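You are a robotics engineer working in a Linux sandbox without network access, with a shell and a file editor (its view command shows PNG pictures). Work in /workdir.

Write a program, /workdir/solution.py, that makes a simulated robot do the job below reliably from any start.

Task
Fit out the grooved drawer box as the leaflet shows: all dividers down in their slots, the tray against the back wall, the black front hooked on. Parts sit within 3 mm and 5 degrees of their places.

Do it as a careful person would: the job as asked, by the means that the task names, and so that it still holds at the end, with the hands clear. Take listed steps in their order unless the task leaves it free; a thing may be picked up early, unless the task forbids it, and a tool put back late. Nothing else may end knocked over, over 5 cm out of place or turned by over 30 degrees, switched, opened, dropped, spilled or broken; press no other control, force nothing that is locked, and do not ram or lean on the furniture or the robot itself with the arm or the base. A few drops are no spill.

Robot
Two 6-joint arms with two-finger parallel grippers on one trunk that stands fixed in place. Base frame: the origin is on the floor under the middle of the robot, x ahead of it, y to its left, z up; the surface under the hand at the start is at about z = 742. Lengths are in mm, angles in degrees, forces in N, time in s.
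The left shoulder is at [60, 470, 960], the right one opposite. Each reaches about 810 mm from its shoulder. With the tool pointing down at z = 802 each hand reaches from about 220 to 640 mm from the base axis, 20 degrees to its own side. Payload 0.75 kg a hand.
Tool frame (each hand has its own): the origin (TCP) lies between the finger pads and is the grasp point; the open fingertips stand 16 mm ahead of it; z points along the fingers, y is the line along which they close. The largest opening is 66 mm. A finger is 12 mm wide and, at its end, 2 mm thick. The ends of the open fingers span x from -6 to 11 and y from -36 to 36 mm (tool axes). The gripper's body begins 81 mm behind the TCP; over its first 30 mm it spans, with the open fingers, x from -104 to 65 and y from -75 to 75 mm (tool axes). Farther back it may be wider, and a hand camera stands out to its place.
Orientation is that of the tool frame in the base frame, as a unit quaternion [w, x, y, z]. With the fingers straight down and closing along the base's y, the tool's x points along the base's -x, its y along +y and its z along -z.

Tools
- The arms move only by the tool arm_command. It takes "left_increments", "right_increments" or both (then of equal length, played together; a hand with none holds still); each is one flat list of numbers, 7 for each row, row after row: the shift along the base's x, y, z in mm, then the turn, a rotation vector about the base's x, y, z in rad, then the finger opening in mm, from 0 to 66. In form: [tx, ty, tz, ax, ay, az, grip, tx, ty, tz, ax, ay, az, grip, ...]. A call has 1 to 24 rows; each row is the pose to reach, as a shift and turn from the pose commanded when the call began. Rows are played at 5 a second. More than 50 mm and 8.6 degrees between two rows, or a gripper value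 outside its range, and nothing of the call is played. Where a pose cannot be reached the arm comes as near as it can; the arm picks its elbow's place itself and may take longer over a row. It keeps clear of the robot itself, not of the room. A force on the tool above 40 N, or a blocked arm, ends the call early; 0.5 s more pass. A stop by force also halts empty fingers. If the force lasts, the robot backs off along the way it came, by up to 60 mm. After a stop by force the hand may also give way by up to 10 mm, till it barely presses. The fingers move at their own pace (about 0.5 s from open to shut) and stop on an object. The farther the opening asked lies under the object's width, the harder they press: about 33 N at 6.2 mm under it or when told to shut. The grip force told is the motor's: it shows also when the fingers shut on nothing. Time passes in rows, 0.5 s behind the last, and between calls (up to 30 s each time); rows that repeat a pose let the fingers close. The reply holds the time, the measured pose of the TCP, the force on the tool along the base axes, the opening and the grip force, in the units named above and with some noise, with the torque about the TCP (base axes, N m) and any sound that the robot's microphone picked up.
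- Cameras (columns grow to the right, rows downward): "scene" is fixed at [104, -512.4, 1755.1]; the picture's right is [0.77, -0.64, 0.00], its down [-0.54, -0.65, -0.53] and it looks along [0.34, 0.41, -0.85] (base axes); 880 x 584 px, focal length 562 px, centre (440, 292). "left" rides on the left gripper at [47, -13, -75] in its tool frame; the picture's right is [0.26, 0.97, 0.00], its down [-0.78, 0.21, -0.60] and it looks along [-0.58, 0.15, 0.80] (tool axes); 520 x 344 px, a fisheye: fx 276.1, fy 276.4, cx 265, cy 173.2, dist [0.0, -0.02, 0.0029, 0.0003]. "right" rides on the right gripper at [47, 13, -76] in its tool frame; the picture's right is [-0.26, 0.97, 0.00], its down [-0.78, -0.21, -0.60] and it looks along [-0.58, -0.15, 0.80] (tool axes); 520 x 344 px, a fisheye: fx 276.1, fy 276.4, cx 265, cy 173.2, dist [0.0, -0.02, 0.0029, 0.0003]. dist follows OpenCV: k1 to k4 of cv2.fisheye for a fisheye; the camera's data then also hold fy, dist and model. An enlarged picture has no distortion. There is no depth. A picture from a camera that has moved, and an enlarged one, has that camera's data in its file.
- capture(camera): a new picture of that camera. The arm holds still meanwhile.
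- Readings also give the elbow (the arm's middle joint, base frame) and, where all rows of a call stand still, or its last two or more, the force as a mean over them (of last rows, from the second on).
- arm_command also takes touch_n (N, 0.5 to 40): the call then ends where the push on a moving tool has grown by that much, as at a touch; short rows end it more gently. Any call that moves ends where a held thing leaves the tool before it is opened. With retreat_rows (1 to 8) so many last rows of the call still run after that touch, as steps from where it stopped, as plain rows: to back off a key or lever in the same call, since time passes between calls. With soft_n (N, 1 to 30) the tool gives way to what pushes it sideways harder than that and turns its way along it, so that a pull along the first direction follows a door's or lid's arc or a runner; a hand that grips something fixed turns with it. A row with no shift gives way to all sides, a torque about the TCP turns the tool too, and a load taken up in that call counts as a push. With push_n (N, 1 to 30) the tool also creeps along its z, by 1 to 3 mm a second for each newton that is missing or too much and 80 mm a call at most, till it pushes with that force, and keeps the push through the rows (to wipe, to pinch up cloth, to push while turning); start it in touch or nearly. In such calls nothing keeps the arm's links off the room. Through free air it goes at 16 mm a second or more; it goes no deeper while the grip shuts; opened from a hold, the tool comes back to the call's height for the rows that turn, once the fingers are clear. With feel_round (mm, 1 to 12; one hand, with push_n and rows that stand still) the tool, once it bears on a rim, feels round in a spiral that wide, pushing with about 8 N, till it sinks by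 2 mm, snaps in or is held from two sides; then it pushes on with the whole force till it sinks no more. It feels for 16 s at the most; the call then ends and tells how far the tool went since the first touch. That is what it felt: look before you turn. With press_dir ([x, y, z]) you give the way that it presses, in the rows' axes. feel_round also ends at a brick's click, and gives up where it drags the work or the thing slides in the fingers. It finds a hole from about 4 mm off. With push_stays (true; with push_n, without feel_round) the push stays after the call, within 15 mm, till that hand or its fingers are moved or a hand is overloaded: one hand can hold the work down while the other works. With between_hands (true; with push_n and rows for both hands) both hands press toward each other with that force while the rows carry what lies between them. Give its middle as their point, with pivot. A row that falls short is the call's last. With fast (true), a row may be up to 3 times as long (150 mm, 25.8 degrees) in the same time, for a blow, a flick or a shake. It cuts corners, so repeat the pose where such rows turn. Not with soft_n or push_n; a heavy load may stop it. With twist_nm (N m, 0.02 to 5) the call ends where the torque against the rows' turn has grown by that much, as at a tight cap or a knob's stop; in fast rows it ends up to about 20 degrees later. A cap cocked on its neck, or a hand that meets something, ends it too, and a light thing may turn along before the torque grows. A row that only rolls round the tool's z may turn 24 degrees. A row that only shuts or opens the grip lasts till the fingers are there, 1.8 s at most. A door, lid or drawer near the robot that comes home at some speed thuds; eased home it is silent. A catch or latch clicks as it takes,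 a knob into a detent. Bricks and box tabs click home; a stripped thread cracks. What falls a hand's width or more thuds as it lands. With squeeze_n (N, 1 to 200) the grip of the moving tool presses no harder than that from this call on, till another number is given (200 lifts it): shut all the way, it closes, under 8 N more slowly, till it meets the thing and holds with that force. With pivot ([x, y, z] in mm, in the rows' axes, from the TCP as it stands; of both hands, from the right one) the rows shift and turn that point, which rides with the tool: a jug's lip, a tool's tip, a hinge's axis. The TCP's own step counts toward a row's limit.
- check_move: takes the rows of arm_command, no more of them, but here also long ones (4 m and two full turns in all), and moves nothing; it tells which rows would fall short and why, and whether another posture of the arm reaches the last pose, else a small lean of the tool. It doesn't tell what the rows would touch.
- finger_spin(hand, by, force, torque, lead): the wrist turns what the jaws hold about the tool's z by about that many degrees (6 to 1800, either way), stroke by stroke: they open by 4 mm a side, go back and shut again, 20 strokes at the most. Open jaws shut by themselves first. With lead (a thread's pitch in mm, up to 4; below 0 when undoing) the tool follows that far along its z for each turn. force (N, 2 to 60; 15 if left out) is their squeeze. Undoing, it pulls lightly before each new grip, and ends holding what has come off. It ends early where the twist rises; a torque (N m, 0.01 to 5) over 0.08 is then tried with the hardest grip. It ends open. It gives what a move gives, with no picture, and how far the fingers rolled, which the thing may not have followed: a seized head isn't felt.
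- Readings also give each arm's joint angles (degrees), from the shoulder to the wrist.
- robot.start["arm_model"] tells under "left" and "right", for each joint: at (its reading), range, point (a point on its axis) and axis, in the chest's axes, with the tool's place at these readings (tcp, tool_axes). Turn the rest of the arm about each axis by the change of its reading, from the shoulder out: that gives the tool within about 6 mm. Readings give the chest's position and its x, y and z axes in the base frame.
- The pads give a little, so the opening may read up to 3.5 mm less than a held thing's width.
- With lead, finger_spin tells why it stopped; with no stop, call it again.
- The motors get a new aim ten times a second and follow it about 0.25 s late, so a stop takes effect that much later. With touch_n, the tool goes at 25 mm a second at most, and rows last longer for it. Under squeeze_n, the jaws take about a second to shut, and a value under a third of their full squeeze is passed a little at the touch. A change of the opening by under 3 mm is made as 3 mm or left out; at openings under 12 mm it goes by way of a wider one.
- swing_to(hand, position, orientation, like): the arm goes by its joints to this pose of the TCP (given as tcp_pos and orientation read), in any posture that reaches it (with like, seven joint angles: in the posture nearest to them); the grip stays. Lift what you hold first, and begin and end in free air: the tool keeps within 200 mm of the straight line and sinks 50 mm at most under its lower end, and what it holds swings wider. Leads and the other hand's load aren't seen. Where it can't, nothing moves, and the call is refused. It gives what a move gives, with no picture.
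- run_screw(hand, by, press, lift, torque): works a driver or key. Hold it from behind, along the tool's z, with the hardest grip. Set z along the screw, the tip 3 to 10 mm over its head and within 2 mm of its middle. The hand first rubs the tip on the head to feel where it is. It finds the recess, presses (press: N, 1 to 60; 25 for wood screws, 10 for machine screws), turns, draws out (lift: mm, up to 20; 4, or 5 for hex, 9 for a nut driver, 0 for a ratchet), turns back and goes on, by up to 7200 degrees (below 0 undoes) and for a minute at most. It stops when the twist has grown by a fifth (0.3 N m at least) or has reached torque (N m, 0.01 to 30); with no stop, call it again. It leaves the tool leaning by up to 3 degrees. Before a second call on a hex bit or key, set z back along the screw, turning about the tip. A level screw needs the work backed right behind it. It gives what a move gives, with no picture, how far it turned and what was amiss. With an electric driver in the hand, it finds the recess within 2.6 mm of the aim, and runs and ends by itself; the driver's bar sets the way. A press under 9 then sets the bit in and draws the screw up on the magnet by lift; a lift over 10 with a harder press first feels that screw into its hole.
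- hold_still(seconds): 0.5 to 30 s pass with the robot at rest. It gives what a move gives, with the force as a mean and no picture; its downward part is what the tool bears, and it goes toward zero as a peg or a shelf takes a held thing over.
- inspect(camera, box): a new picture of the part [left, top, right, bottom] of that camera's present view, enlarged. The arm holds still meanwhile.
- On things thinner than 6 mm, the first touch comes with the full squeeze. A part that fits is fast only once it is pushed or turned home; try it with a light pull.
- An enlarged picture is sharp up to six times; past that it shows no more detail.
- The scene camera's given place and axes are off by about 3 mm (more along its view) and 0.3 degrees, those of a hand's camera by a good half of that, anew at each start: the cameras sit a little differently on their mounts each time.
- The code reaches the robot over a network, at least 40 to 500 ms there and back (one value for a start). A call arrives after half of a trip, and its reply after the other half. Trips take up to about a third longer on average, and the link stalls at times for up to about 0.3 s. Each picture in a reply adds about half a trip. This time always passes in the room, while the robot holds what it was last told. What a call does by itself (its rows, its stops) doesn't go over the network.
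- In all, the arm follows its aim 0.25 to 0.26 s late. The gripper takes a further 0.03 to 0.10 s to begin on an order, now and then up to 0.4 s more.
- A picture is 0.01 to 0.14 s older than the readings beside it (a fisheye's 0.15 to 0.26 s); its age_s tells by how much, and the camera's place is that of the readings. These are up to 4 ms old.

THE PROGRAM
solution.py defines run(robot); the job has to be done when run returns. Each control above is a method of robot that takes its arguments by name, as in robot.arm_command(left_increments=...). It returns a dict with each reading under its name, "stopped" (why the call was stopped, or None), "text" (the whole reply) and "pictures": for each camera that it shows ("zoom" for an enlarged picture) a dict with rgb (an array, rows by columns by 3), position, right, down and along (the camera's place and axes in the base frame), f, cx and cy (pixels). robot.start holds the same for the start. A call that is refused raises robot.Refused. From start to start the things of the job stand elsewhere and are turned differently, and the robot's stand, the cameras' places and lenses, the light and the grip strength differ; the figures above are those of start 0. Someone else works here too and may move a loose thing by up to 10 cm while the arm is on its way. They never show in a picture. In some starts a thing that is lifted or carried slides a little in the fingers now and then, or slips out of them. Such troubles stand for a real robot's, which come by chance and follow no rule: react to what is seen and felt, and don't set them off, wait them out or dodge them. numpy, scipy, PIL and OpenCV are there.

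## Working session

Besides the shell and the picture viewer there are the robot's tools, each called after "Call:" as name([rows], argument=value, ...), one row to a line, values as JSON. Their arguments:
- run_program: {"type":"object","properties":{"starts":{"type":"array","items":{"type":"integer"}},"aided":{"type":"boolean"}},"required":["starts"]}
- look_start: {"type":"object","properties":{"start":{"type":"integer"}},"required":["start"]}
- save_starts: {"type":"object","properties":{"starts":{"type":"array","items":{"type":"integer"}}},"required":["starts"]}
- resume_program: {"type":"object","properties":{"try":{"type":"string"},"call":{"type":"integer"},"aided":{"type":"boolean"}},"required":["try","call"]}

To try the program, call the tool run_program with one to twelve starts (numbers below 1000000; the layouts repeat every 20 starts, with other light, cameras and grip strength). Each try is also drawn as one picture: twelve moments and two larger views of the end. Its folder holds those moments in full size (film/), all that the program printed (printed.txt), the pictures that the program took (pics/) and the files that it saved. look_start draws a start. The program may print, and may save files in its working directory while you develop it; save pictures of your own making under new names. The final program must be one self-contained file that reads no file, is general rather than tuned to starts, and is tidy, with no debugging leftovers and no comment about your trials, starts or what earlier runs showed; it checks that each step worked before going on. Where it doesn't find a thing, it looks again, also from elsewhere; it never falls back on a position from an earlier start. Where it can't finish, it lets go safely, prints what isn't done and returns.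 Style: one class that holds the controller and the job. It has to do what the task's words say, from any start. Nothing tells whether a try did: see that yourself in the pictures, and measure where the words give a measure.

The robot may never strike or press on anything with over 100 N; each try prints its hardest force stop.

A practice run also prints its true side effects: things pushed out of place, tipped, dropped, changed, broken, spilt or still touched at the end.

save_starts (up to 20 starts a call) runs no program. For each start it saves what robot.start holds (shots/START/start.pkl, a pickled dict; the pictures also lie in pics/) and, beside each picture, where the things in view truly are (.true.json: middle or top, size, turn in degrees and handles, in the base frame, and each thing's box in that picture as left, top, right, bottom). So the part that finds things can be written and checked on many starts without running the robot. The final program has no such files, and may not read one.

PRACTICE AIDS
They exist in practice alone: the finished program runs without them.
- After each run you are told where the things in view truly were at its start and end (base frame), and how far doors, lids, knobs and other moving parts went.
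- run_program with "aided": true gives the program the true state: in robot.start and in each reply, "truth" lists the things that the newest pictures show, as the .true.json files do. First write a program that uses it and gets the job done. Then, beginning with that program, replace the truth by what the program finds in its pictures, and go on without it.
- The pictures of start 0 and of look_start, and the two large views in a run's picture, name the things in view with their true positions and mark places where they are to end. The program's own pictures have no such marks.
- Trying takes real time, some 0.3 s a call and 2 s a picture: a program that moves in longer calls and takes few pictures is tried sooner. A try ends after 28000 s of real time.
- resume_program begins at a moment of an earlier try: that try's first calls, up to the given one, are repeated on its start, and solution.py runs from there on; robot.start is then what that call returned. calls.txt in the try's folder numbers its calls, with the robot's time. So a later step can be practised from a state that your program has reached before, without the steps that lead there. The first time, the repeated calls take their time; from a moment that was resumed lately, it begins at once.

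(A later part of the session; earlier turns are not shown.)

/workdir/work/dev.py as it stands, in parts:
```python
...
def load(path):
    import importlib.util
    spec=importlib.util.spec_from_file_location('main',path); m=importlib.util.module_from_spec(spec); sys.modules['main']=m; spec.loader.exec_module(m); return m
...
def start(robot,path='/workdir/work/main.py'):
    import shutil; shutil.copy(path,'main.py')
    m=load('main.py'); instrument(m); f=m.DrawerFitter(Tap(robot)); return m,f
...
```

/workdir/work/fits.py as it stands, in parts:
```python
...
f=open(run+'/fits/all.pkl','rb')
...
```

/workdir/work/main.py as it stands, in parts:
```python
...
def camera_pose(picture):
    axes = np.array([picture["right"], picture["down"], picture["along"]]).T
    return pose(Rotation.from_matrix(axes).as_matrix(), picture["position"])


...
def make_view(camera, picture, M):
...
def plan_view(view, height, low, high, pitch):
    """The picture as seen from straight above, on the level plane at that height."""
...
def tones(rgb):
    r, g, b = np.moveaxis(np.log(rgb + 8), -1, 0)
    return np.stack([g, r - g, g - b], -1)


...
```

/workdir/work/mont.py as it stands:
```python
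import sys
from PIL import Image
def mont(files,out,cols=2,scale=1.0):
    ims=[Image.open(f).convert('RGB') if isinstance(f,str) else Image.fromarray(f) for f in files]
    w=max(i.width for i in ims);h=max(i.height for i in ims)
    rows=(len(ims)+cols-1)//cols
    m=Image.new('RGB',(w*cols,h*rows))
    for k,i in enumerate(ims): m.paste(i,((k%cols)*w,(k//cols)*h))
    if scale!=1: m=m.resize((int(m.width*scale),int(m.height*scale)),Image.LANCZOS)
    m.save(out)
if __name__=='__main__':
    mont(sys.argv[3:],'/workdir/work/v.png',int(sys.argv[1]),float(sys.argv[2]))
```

Call:
run_program(starts=[23,35], aided=true)

```text
start 23: the program ran to its end; ended at 194 s after 59 calls; force stops 0; side effects: none; picture: runs/011_start23/film.png
truly, at the start (base frame, mm): grooved drawer box middle [491.0, -2.0, 784.0], turned -173.0 degrees; long divider middle [493.0, 236.0, 769.0], turned 9.0 degrees; cross divider middle [481.0, 320.0, 769.0], turned 9.0 degrees; short divider middle [468.0, 403.0, 769.0], turned 9.0 degrees; long divider middle [487.0, 278.0, 769.0], turned 9.0 degrees; cross divider middle [474.0, 361.0, 769.0], turned 9.0 degrees; short divider middle [462.0, 444.0, 769.0], turned 9.0 degrees; top tray middle [558.0, -384.0, 755.0], turned -93.0 degrees; tray divider middle [354.0, -406.0, 761.0], turned -6.0 degrees; tray divider middle [349.0, -450.0, 761.0], turned -6.0 degrees; hook-on drawer front middle [457.0, -274.0, 805.0], turned -90.0 degrees; divider holder middle [477.0, 340.0, 751.0], turned -81.0 degrees; front holder middle [457.0, -275.0, 754.0], turned -90.0 degrees; small holder middle [351.0, -428.0, 747.0], turned -96.0 degrees
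truly, at the end (base frame, mm): grooved drawer box middle [491.0, -2.0, 784.0], turned -173.0 degrees; long divider middle [493.0, 236.0, 769.0], turned 9.0 degrees; cross divider middle [481.0, 320.0, 769.0], turned 9.0 degrees; short divider middle [468.0, 403.0, 769.0], turned 9.0 degrees; long divider middle [487.0, 278.0, 769.0], turned 9.0 degrees; cross divider middle [474.0, 361.0, 769.0], turned 9.0 degrees; short divider middle [462.0, 444.0, 769.0], turned 9.0 degrees; top tray middle [558.0, -384.0, 755.0], turned -93.0 degrees; tray divider middle [354.0, -406.0, 761.0], turned -6.0 degrees; tray divider middle [349.0, -450.0, 761.0], turned -6.0 degrees; hook-on drawer front middle [457.0, -274.0, 805.0], turned -90.0 degrees; small holder middle [351.0, -428.0, 747.0], turned -96.0 degrees; spare hinge pack middle [470.0, -635.0, 750.0], turned -10.0 degrees; white mailer left inner wall middle [450.0, -746.0, 741.0], turned to 0.0 degrees (shut 90.0, open 0.0); white mailer left front ear middle [353.0, -820.0, 741.0], turned to -0.0 degrees (shut 90.0, open 0.0); white mailer left wall top middle [450.0, -780.0, 741.0], turned to 0.0 degrees (shut 90.0, open 0.0)
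truly, parts that move: white mailer left inner wall turns from 90 (shut) to 0 (open) degrees: 0 at the start, 0 to 0 on the way, 0 at the end; white mailer left wall top turns from 90 (shut) to 0 (open) degrees: 0 at the start, 0 to 0 on the way, 0 at the end; white mailer left front ear turns from 90 (shut) to 0 (open) degrees: -0 at the start, -0 to -0 on the way, -0 at the end

start 35: the program ran to its end; ended at 198 s after 60 calls; force stops 0; side effects: none; picture: runs/011_start35/film.png
truly, at the start (base frame, mm): grooved drawer box middle [517.0, -114.0, 784.0], turned -175.0 degrees; long divider middle [577.0, 162.0, 769.0], turned -4.0 degrees; cross divider middle [583.0, 246.0, 769.0], turned -4.0 degrees; short divider middle [589.0, 330.0, 769.0], turned -4.0 degrees; long divider middle [580.0, 204.0, 769.0], turned -4.0 degrees; cross divider middle [586.0, 288.0, 769.0], turned -4.0 degrees; short divider middle [591.0, 372.0, 769.0], turned -4.0 degrees; top tray middle [635.0, -517.0, 755.0], turned -94.0 degrees; tray divider middle [432.0, -526.0, 761.0], turned -29.0 degrees; tray divider middle [410.0, -564.0, 761.0], turned -29.0 degrees; hook-on drawer front middle [484.0, -386.0, 805.0], turned -93.0 degrees; front holder middle [484.0, -387.0, 754.0], turned -93.0 degrees
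truly, at the end (base frame, mm): grooved drawer box middle [517.0, -114.0, 784.0], turned -175.0 degrees; long divider middle [577.0, 162.0, 769.0], turned -4.0 degrees; cross divider middle [583.0, 246.0, 769.0], turned -4.0 degrees; short divider middle [589.0, 330.0, 769.0], turned -4.0 degrees; long divider middle [580.0, 204.0, 769.0], turned -4.0 degrees; cross divider middle [586.0, 288.0, 769.0], turned -4.0 degrees; short divider middle [591.0, 372.0, 769.0], turned -4.0 degrees; top tray middle [635.0, -517.0, 755.0], turned -94.0 degrees; tray divider middle [432.0, -526.0, 761.0], turned -29.0 degrees; tray divider middle [410.0, -564.0, 761.0], turned -29.0 degrees; hook-on drawer front middle [484.0, -386.0, 805.0], turned -93.0 degrees; white mailer left front ear middle [353.0, -920.0, 741.0], turned to -0.0 degrees (shut 90.0, open 0.0); white mailer front wall middle [352.0, -1055.0, 741.0], turned to 0.0 degrees (shut 90.0, open 0.0); white mailer left wall top middle [450.0, -880.0, 741.0], turned to 0.0 degrees (shut 90.0, open 0.0); white mailer left inner wall middle [450.0, -846.0, 741.0], turned to 0.0 degrees (shut 90.0, open 0.0); white mailer left outer wall middle [450.0, -915.0, 741.0], turned to 0.0 degrees (shut 90.0, open 0.0)
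truly, parts that move: white mailer left inner wall turns from 90 (shut) to 0 (open) degrees: 0 at the start, 0 to 0 on the way, 0 at the end; white mailer left wall top turns from 90 (shut) to 0 (open) degrees: 0 at the start, 0 to 0 on the way, 0 at the end; white mailer left front ear turns from 90 (shut) to 0 (open) degrees: -0 at the start, -0 to -0 on the way, -0 at the end; white mailer front wall turns from 90 (shut) to 0 (open) degrees: 0 at the start, 0 to 0 on the way, 0 at the end; white mailer left outer wall turns from 90 (shut) to 0 (open) degrees: 0 at the start, 0 to 0 on the way, 0 at the end
```

```bash
cd /workdir/runs; cat 011_start23/log.txt 011_start35/log.txt
```

```text
[0 t0] travel left [  95.  875. 1020.]
[0 t0] anchor left
[4 t13] travel right [ 262. -564. 1020.]
[4 t13] anchor right
[8 t29] find box
    #10 scene box: 0.89 n510 d[-4.6  3.9  7.4][-0.1 -0.2  0.4] 0.2s
      side box 35.1
[10 t29] find divider rack
    #12 scene divider rack: 0.55 n758 d[-0.1 -0.8  1. ][-0.3 -0.1 -0.5] 0.1s
    #12 scene divider rack: 0.43 n678 d[ 0.5 -0.9 -0.5][ 0.2 -0.1 -0.5] 0.1s
[12 t29] find front holder
    #14 scene front holder: 0.65 n149 d[ 0.2 -2.4 -0.3][ 0.1 -0.  -0.1] 0.1s
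    #14 scene front holder: 0.82 n113 d[ 0.3 -2.5 -0.4][ 0.  -0.  -0.1] 0.1s
[14 t29] find tray
    #16 scene tray: 0.81 n145 d[ 0.8 -2.2 -0.3][ 0.  -0.  -0.7] 0.1s
[16 t29] find small holder
    #18 scene small holder: 0.81 n86 d[ 1.3 -0.4 -0.1][-0.   0.1 -0.5] 0.0s
    #18 scene small holder: 0.81 n86 d[ 1.3 -0.4 -0.1][-0.   0.1 -0.5] 0.0s
[19 t29] watch left box
[19 t29] travel left [616. 242. 917.]
    #24 left camera box: 0.87 n398 d[ -1.5  13.2 -11.7][ 1.3 -1.3 -1.5] 0.2s
    #25 scene box: 0.88 n510 d[ 0.1 -0.1 -0.1][-0. -0.  0.] 0.0s
[26 t73] watch right box
[26 t73] travel right [ 506. -240.  980.]
    #30 right camera box: 0.71 n353 d[ 4.5 15.9 33.5][ 3.9  3.  -2.3] 0.1s
    #31 scene box: 0.89 n510 d[ 0. -0. -0.][ 0. -0.  0.] 0.0s
[32 t90] travel left [  95.  875. 1020.]
[36 t109] travel right [ 262. -564. 1020.]
[39 t122] watch left box
[39 t122] travel left [619. 242. 917.]
    #44 left camera box: 0.87 n370 d[0.2 0.5 0.1][ 0.  0. -0.] 0.1s
    #45 scene box: 0.88 n510 d[ 0. -0. -0.][-0. -0. -0.] 0.0s
[46 t144] watch right box
[46 t144] travel right [ 362. -201.  981.]
    #50 right camera box: 0.74 n418 d[-1.5 -3.4 -3.3][-0.5  0.2  0.5] 0.1s
    #51 scene box: 0.88 n510 d[ 0. -0. -0.][-0. -0. -0.] 0.0s
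[52 t161] travel left [  95.  875. 1020.]
[56 t180] travel right [ 262. -564. 1020.]
  box: [493.1  -9.1 741.8] yaw -173.4 tilt 0.1 in None side 35
  divider rack: [479.6 333.2 740.3] yaw 8.7 tilt 0.4 in None side 0
  long divider 1: [495.4 229.4 749. ] yaw 8.7 tilt 0.4 in divider rack side 0
  long divider 2: [489.1 270.9 748.7] yaw 8.7 tilt 0.4 in divider rack side 0
  cross divider 1: [482.7 312.5 748.5] yaw 8.7 tilt 0.4 in divider rack side 0
  cross divider 2: [476.4 354.  748.2] yaw 8.7 tilt 0.4 in divider rack side 0
  short divider 1: [470.1 395.5 747.9] yaw 8.7 tilt 0.4 in divider rack side 0
  short divider 2: [463.7 437.  747.7] yaw 8.7 tilt 0.4 in divider rack side 0
  front holder: [ 459.8 -282.2  740. ] yaw -179.9 tilt 0.0 in None side 0
  front: [ 459.8 -282.2  748. ] yaw -179.9 tilt 0.0 in front holder side 0
  tray: [ 560.4 -391.8  740. ] yaw 176.5 tilt 0.0 in None side 0
  small holder: [ 353.6 -435.7  740. ] yaw -6.3 tilt 0.1 in None side 0
  tray divider 1: [ 356.  -413.9  747.9] yaw -6.3 tilt 0.1 in small holder side 0
  tray divider 2: [ 351.2 -457.6  748. ] yaw -6.3 tilt 0.1 in small holder side 0
  left offsets [-0.21  0.09  0.12 -1.66 -0.8  -1.52] sag [0.   1.1  0.45 0.   0.   0.  ] fric [0.17 0.75 0.35 0.25 0.25 0.25]
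  right offsets [ 1.16  0.19  0.08 -4.65 -1.29 -1.96] sag [0.   1.1  0.45 0.   0.   0.  ] fric [0.17 0.75 0.35 0.25 0.25 0.25]
  mat [ 409.32 -159.26  569.32  140.74]
[0 t0] travel left [ 262.  564. 1020.]
[0 t0] anchor left
[3 t8] travel right [  95. -875. 1020.]
[3 t8] anchor right
[7 t21] find box
    #9 scene box: 0.84 n510 d[0.2 1.2 1.1][-0.  -0.  -0.8] 0.2s
      side box 26.6
[9 t21] find divider rack
    #11 scene divider rack: 0.52 n764 d[ 0.5  1.9 -0.2][-0.4 -0.  -0.9] 0.3s
    #11 scene divider rack: 0.33 n750 d[-0.9  0.8  1.8][ 0.4 -0.  -0.9] 0.2s
[11 t21] find front holder
    #13 scene front holder: 0.55 n133 d[1.1 1.  0.5][-0.2  0.1  0. ] 0.1s
    #13 scene front holder: 0.53 n97 d[0.5 1.3 0.3][-0.1 -0.  -0.1] 0.1s
[13 t21] find tray
    #15 scene tray: 0.76 n237 d[ 0.8  1.1 -1. ][0.2 0.1 1.6] 0.1s
[15 t21] find small holder
    #17 scene small holder: 0.73 n60 d[-0.7  0.6 -0.1][ 0.  -0.   0.5] 0.0s
    #17 scene small holder: 0.70 n61 d[-0.6  0.6 -0.2][0.  0.  0.5] 0.0s
[18 t21] watch left box
[18 t21] travel left [536. 160. 917.]
    #22 left camera box: 0.72 n386 d[-23.9  11.5 -16.5][ 1.9 -2.2 -4.4] 0.1s
    #23 scene box: 0.84 n510 d[ 0.1  0.1 -0.1][ 0. -0.  0.] 0.0s
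[24 t56] watch right box
[24 t56] travel right [ 239. -138.  917.]
    #30 right camera box: 0.78 n480 d[-17.5  13.  -17.6][1.2 2.7 0.4] 0.1s
    #31 scene box: 0.84 n415 d[-0. -0.  0.][0. 0. 0.] 0.0s
[32 t82] travel left [ 262.  564. 1020.]
[35 t97] travel right [  95. -875. 1020.]
[40 t121] watch left box
[40 t121] travel left [535. 161. 917.]
    #44 left camera box: 0.74 n418 d[-1.   0.1 -0.2][ 0.1 -0.1 -0.2] 0.1s
    #45 scene box: 0.85 n510 d[ 0.  0. -0.][ 0. -0. -0.] 0.0s
[46 t138] watch right box
[46 t138] travel right [267.   6. 917.]
    #51 right camera box: 0.85 n434 d[ 2.  -3.5  3.1][-0.1 -0.6 -0.2] 0.1s
    #52 scene box: 0.84 n468 d[-0. -0.  0.][ 0.  0. -0.] 0.0s
[53 t162] travel left [ 262.  564. 1020.]
[56 t177] travel right [  95. -875. 1020.]
  box: [ 518.7 -120.9  742. ] yaw -174.9 tilt 0.1 in None side 27
  divider rack: [587.9 260.3 740.1] yaw -4.0 tilt 0.3 in None side 0
  long divider 1: [580.5 155.6 748.6] yaw -4.0 tilt 0.3 in divider rack side 0
  long divider 2: [583.5 197.5 748.4] yaw -4.0 tilt 0.3 in divider rack side 0
  cross divider 1: [586.4 239.4 748.2] yaw -4.0 tilt 0.3 in divider rack side 0
  cross divider 2: [589.3 281.2 748. ] yaw -4.0 tilt 0.3 in divider rack side 0
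  short divider 1: [592.3 323.1 747.8] yaw -4.0 tilt 0.3 in divider rack side 0
  short divider 2: [595.2 365.  747.6] yaw -4.0 tilt 0.3 in divider rack side 0
  front holder: [ 485.4 -394.   740. ] yaw 177.0 tilt 0.2 in None side 0
  front: [ 485.4 -394.   748. ] yaw 177.0 tilt 0.2 in front holder side 0
  tray: [ 634.4 -524.7  739.9] yaw 175.6 tilt 0.1 in None side 0
  small holder: [ 420.2 -551.8  740. ] yaw 150.4 tilt 0.0 in None side 0
  tray divider 1: [ 409.3 -570.9  748. ] yaw 150.4 tilt 0.0 in small holder side 0
  tray divider 2: [ 431.  -532.6  748. ] yaw 150.4 tilt 0.0 in small holder side 0
  left offsets [ 0.54  0.07  0.22 -3.25 -2.03 -2.75] sag [0.   1.1  0.45 0.   0.   0.  ] fric [0.17 0.75 0.35 0.25 0.25 0.25]
  right offsets [-0.4  -0.3   0.22 -0.39  1.96 -1.69] sag [0.   1.1  0.45 0.   0.   0.  ] fric [0.17 0.75 0.35 0.25 0.25 0.25]
  mat [ 440.1  -271.15  600.1    28.85]
```

```bash
cd /workdir/work; python3 fits.py 011_start23 12 14 24 30 -c 2; cp v.png m0.png;  python3 fits.py 011_start35 11 13 15 17 -c 2; python3 mont.py 1 0.85 m0.png v.png
```

```text
Traceback (most recent call last):
  File "/workdir/work/fits.py", line 16, in <module>
    im=np.array(Image.open(f'{run}/pics/{n:03d}_zoom.png').convert('RGB')); im=np.clip((im/255.)**.75*255,0,255).astype(np.uint8)
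                ~~~~~~~~~~^^^^^^^^^^^^^^^^^^^^^^^^^^^^^^^^
FileNotFoundError: [Errno 2] No such file or directory: '/workdir/runs/011_start23/pics/012_zoom.png'
```

View /workdir/work/v.png

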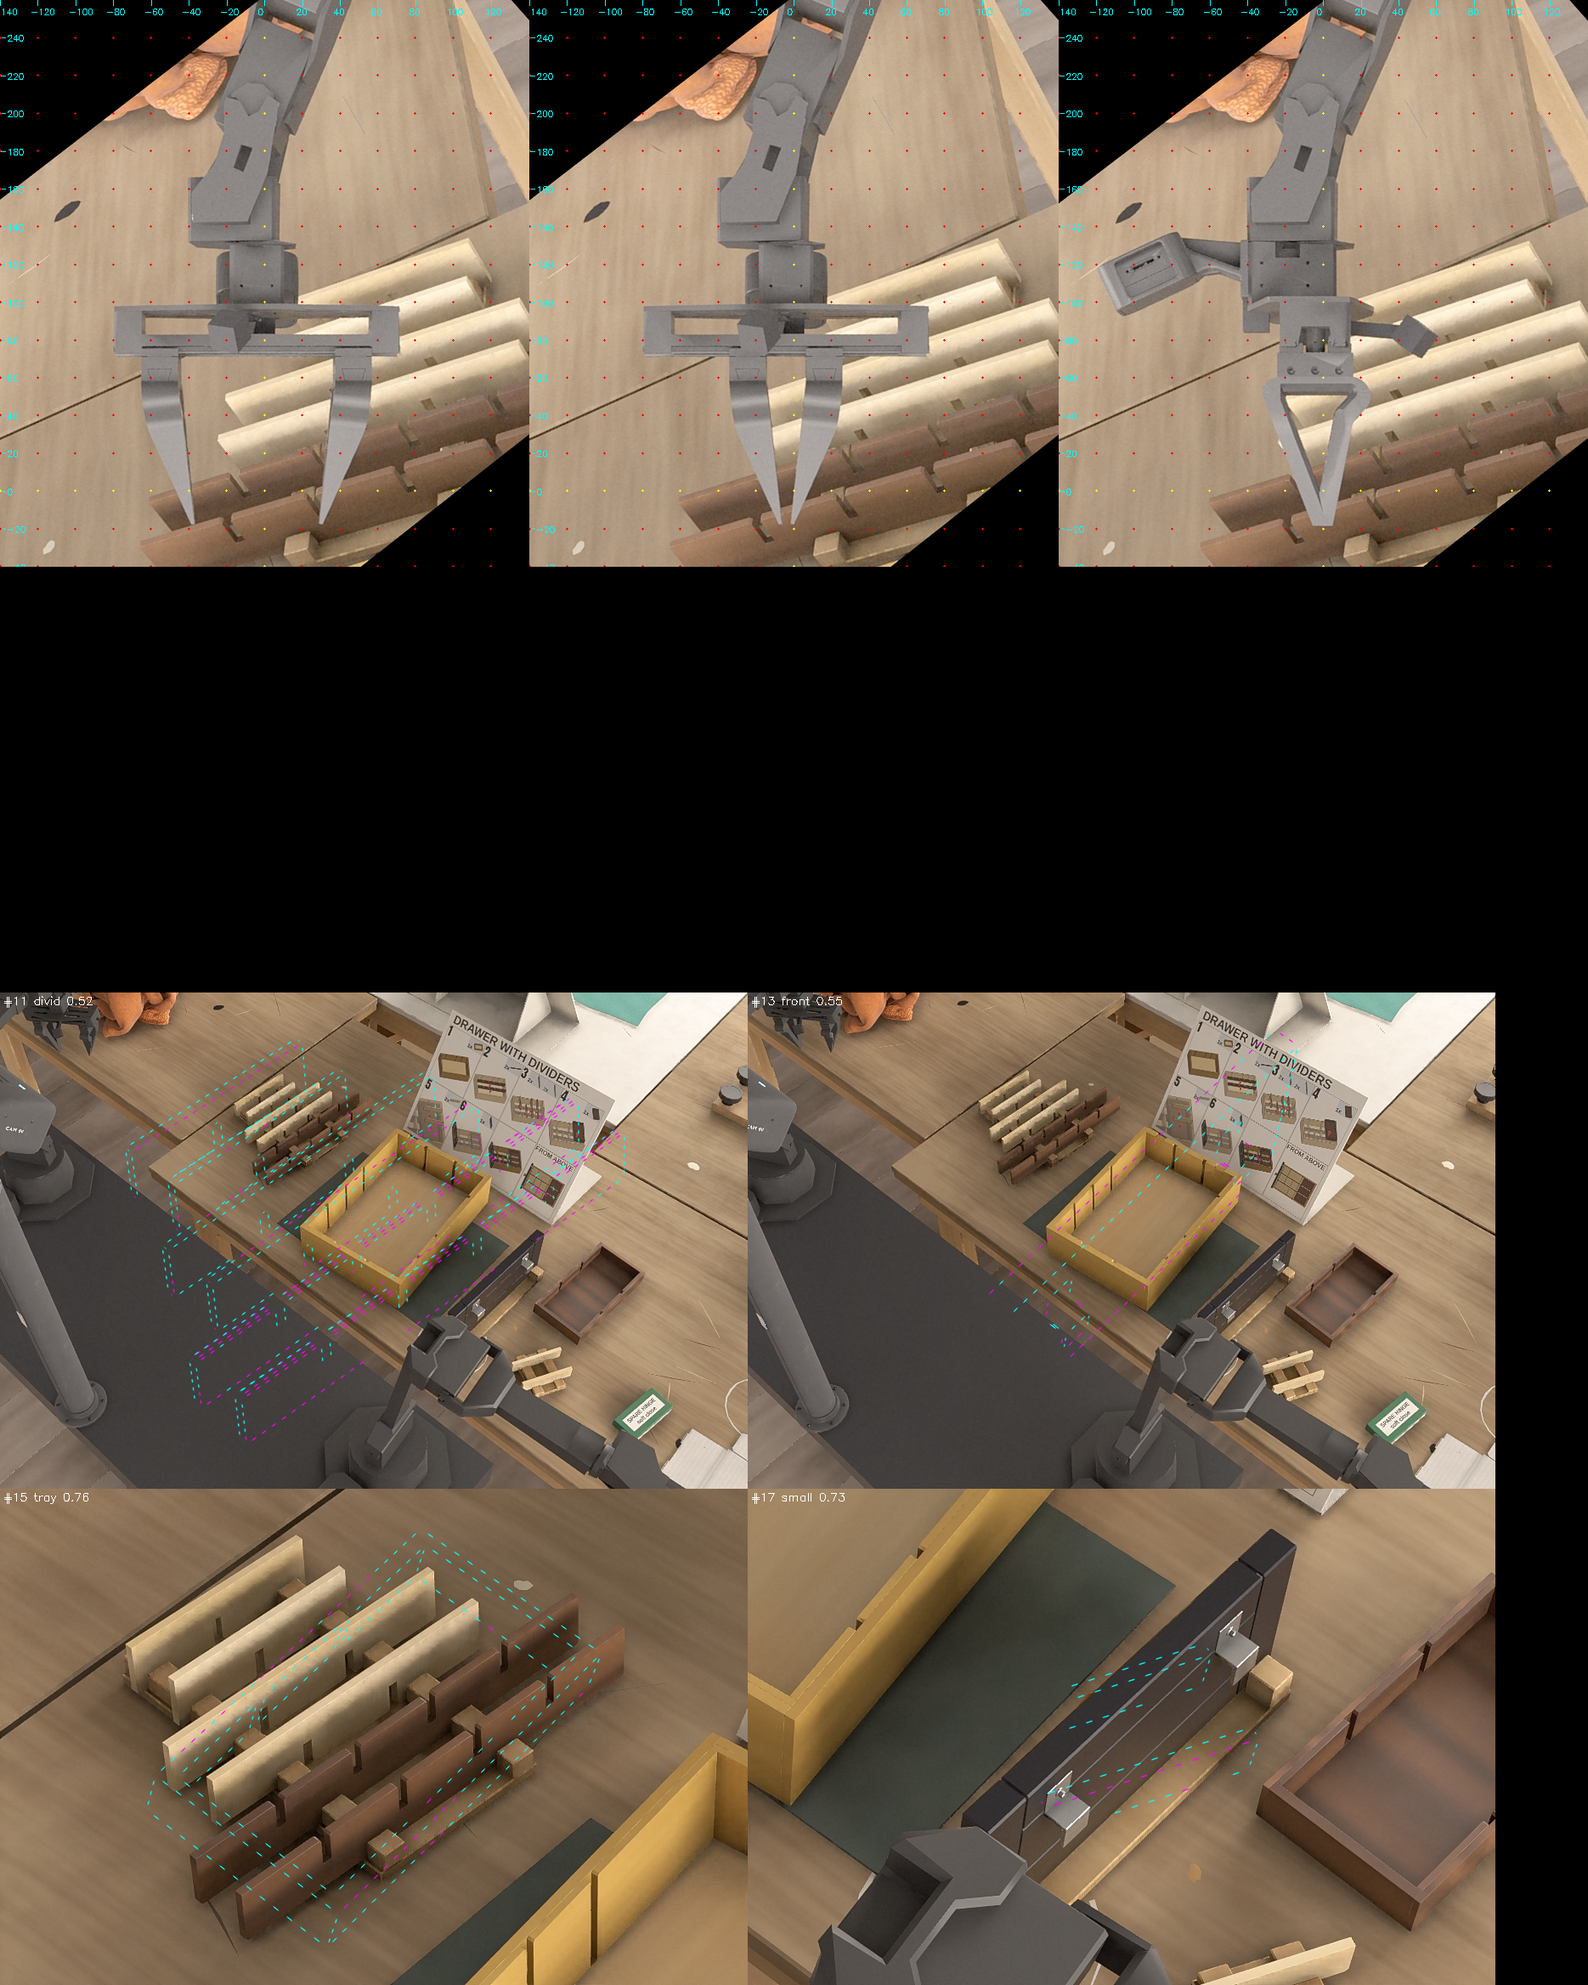

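```bash
cd /workdir/work; head -20 ../runs/011_start35/calls.txt | cut -c1-150; ls ../runs/011_start35/pics | head -30 | tr '\n' ' '; cat > tape.py <<'E'
import pickle,glob
def rundir(tag): return sorted(glob.glob(f'/workdir/runs/{tag}*'))[0]
def pickles(path):
    out=[]; f=open(path,'rb')
    while True:
        try: out.append(pickle.load(f))
        except Exception: return out
def files(run):
    calls=pickles(run+'/calls.pkl'); ns=[i for i,c in enumerate(calls) if c[0]=='inspect' and isinstance(c[2],dict)]
    fs=sorted(glob.glob(run+'/pics/*_zoom.png'),key=lambda f:int(f.split('/')[-1].split('_')[0]))
    return calls,dict(zip(ns,fs[len(fs)-len(ns):] if len(fs)>len(ns) else fs))
E
python3 - <<'E'
s=open('fits.py').read()
s=s.replace("ims=[]\n","import tape; F=tape.files(run)[1]\nims=[]\n").replace("f'{run}/pics/{n:03d}_zoom.png'","F[n]")
open('fits.py','w').write(s)
E
python3 fits.py 011_start23 12 14 24 30 -c 2; cp v.png m0.png;  python3 fits.py 011_start35 11 13 15 17 -c 2; python3 mont.py 1 0.85 m0.png v.png
```

```text
1 1.0 s swing_to
2 6.4 s arm_command
3 7.8 s arm_command
4 8.6 s swing_to
5 13.9 s arm_command
6 19.3 s arm_command
7 20.7 s arm_command
8 20.8 s inspect
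9 24.1 s inspect
10 24.5 s inspect
11 28.5 s inspect
12 29.4 s inspect
13 32.7 s inspect
14 33.0 s inspect
15 36.1 s inspect
16 36.5 s inspect
17 38.9 s inspect
18 39.2 s inspect
19 45.4 s arm_command
20 50.8 s arm_command
000_left.json 000_left.png 000_right.json 000_right.png 000_scene.json 000_scene.png 011_zoom.json 011_zoom.png 012_zoom.json 012_zoom.png 013_zoom.json 013_zoom.png 015_zoom.json 015_zoom.png 016_zoom.json 016_zoom.png 017_zoom.json 017_zoom.png 019_zoom.json 019_zoom.png 020_zoom.json 020_zoom.png 021_zoom.json 021_zoom.png 022_zoom.json 022_zoom.png 024_zoom.json 024_zoom.png 030_zoom.json 030_zoom.png 
```

View /workdir/work/v.png

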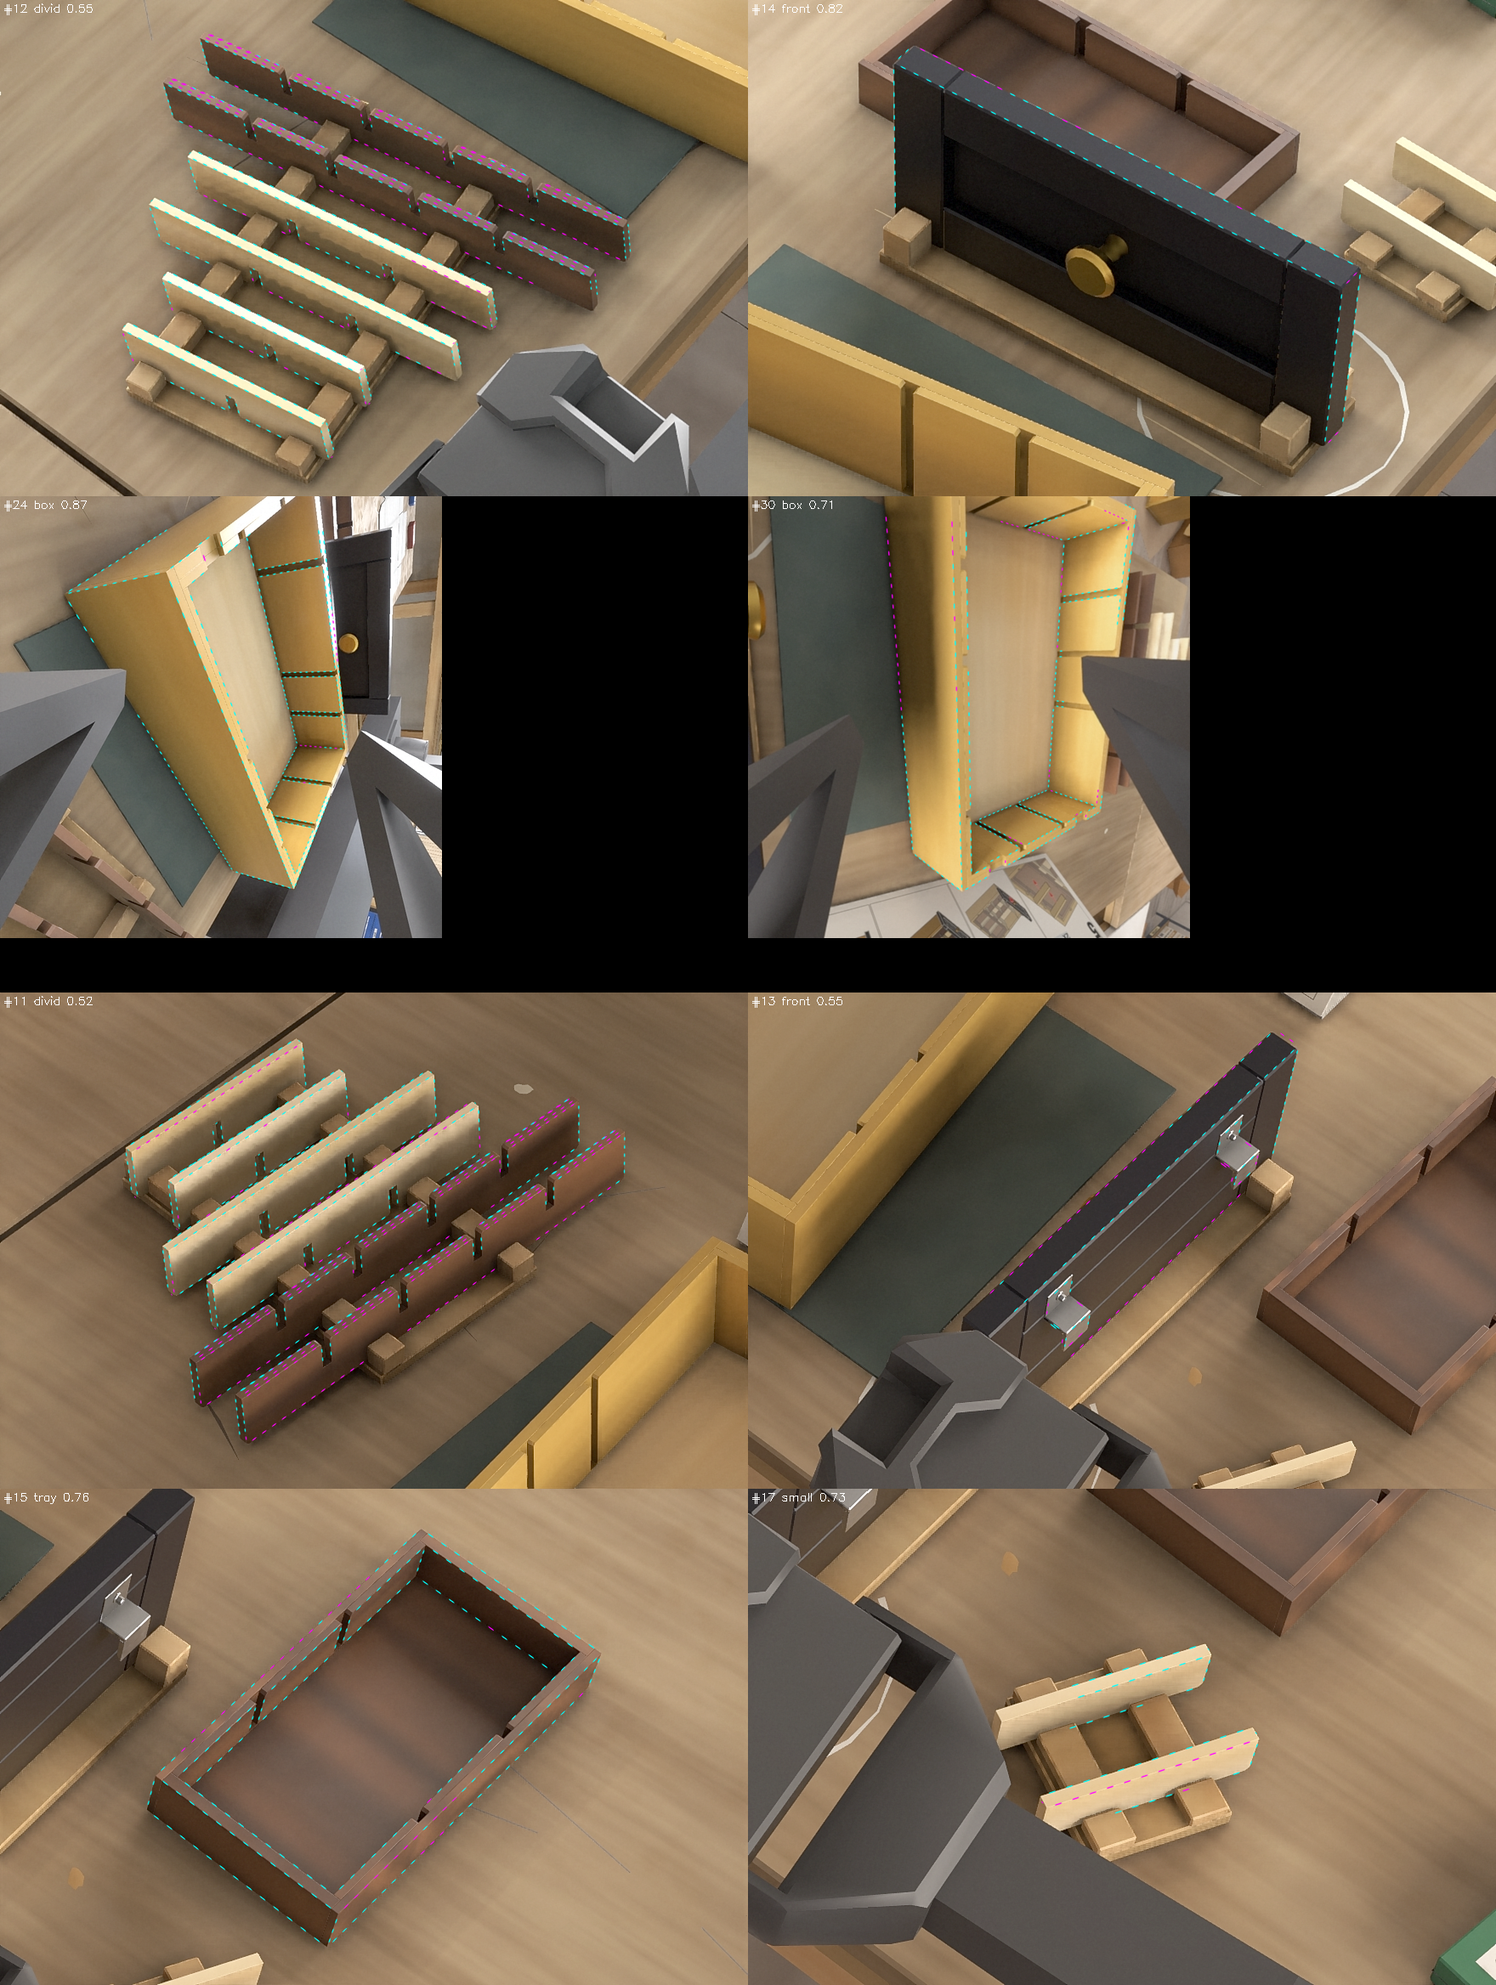

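```bash
cd /workdir/work; cat > t2.py <<'E'
import pickle,sys
from main import *
from mont import mont
np.set_printoptions(precision=2,suppress=True,linewidth=200)
ims=[]
for s in range(20):
    pic=pickle.load(open(f'../shots/{s}/start.pkl','rb'))['pictures']['scene']; v=make_view('scene',pic,camera_pose(pic))
    pts,rgb=plan_view(v,741,(200,-500),(900,450),4.); t=tones(rgb)
    yel=t[...,2]; ref=np.median(t[(pts[...,0]>330)&(pts[...,0]<650)],0)
    tab=np.median(tones(plan_view(v,741,(330,-700),(760,600),8.)[1]).reshape(-1,3),0); t=t-tab
    g=(t[...,1]<-.24)&(t[...,2]>-.33)&(t[...,2]-t[...,1]>.0)&(t[...,0]<0)
    w=(t[...,0]>.15)&(t[...,1]<-.09)&(t[...,2]<-.12)
    gg=t[cv2.erode(np.uint8(g),np.ones((3,3)))>0]; print(s,tab,len(gg),np.percentile(gg,(5,50,95),axis=0).T.ravel() if len(gg) else '', np.median(t[w],0))
    im=np.uint8(rgb); im[g]=(0,255,0); im[w]=(0,0,255); ims.append(np.ascontiguousarray(im.transpose(1,0,2)[::-1,::-1]))
mont(ims,'v.png',5,1.3)
E
python3 t2.py
```

```text
0 [4.42 0.19 0.32] 10 [-0.79 -0.49 -0.3  -0.3  -0.28 -0.25 -0.2  -0.18 -0.17] [ 0.61 -0.15 -0.2 ]
1 [4.59 0.11 0.18] 136 [-0.98 -0.35 -0.26 -0.31 -0.28 -0.26 -0.19 -0.17 -0.15] [ 0.51 -0.13 -0.18]
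2 [4.8  0.2  0.36] 243 [-0.95 -0.8  -0.71 -0.3  -0.27 -0.25 -0.19 -0.18 -0.16] [ 0.5  -0.16 -0.22]
3 [4.74 0.23 0.3 ] 365 [-0.95 -0.77 -0.36 -0.3  -0.27 -0.25 -0.19 -0.16 -0.13] [ 0.48 -0.15 -0.21]
4 [4.72 0.18 0.23] 919 [-0.38 -0.32 -0.19 -0.28 -0.26 -0.25 -0.18 -0.16 -0.14] [ 0.46 -0.12 -0.17]
5 [4.39 0.15 0.28] 137 [-0.85 -0.25 -0.19 -0.3  -0.28 -0.26 -0.17 -0.14 -0.1 ] [ 0.44 -0.15 -0.18]
6 [4.63 0.22 0.3 ] 5 [-0.69 -0.54 -0.34 -0.3  -0.29 -0.28 -0.21 -0.2  -0.19] [ 0.5  -0.15 -0.2 ]
7 [4.62 0.17 0.32] 53 [-0.49 -0.44 -0.4  -0.29 -0.28 -0.27 -0.19 -0.17 -0.15] [ 0.77 -0.15 -0.21]
8 [4.66 0.26 0.33] 578 [-0.81 -0.69 -0.32 -0.29 -0.27 -0.26 -0.19 -0.17 -0.16] [ 0.49 -0.15 -0.21]
9 [4.6  0.2  0.32] 18 [-0.61 -0.56 -0.48 -0.29 -0.27 -0.25 -0.22 -0.19 -0.16] [ 0.6  -0.14 -0.21]
10 [4.65 0.2  0.3 ] 1131 [-0.55 -0.48 -0.31 -0.3  -0.27 -0.25 -0.18 -0.16 -0.13] [ 0.6  -0.14 -0.2 ]
11 [4.63 0.18 0.3 ] 715 [-0.85 -0.65 -0.57 -0.31 -0.28 -0.26 -0.2  -0.18 -0.17] [ 0.61 -0.16 -0.21]
12 [4.66 0.22 0.36] 405 [-1.16 -0.7  -0.02 -0.31 -0.28 -0.25 -0.2  -0.18 -0.14] [ 0.52 -0.13 -0.18]
13 [4.76 0.14 0.31] 738 [-0.75 -0.66 -0.48 -0.29 -0.26 -0.25 -0.19 -0.15 -0.13] [ 0.53 -0.13 -0.22]
14 [4.44 0.18 0.28] 689 [-0.7  -0.47 -0.37 -0.3  -0.27 -0.25 -0.19 -0.17 -0.15] [ 0.79 -0.15 -0.2 ]
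15 [4.44 0.2  0.28] 762 [-0.53 -0.33 -0.26 -0.3  -0.27 -0.25 -0.19 -0.17 -0.14] [ 0.85 -0.14 -0.21]
16 [4.61 0.2  0.31] 1321 [-0.55 -0.38 -0.16 -0.3  -0.28 -0.25 -0.2  -0.18 -0.16] [ 0.7  -0.15 -0.21]
17 [4.59 0.21 0.36] 285 [-0.92 -0.73 -0.63 -0.3  -0.27 -0.25 -0.18 -0.15 -0.12] [ 0.57 -0.14 -0.19]
18 [4.19 0.16 0.28] 10 [-0.92 -0.78 -0.73 -0.32 -0.29 -0.27 -0.16 -0.13 -0.1 ] [ 0.67 -0.14 -0.19]
19 [4.32 0.19 0.33] 1034 [-0.58 -0.48 -0.38 -0.3  -0.27 -0.25 -0.18 -0.15 -0.12] [ 0.57 -0.14 -0.2 ]
```

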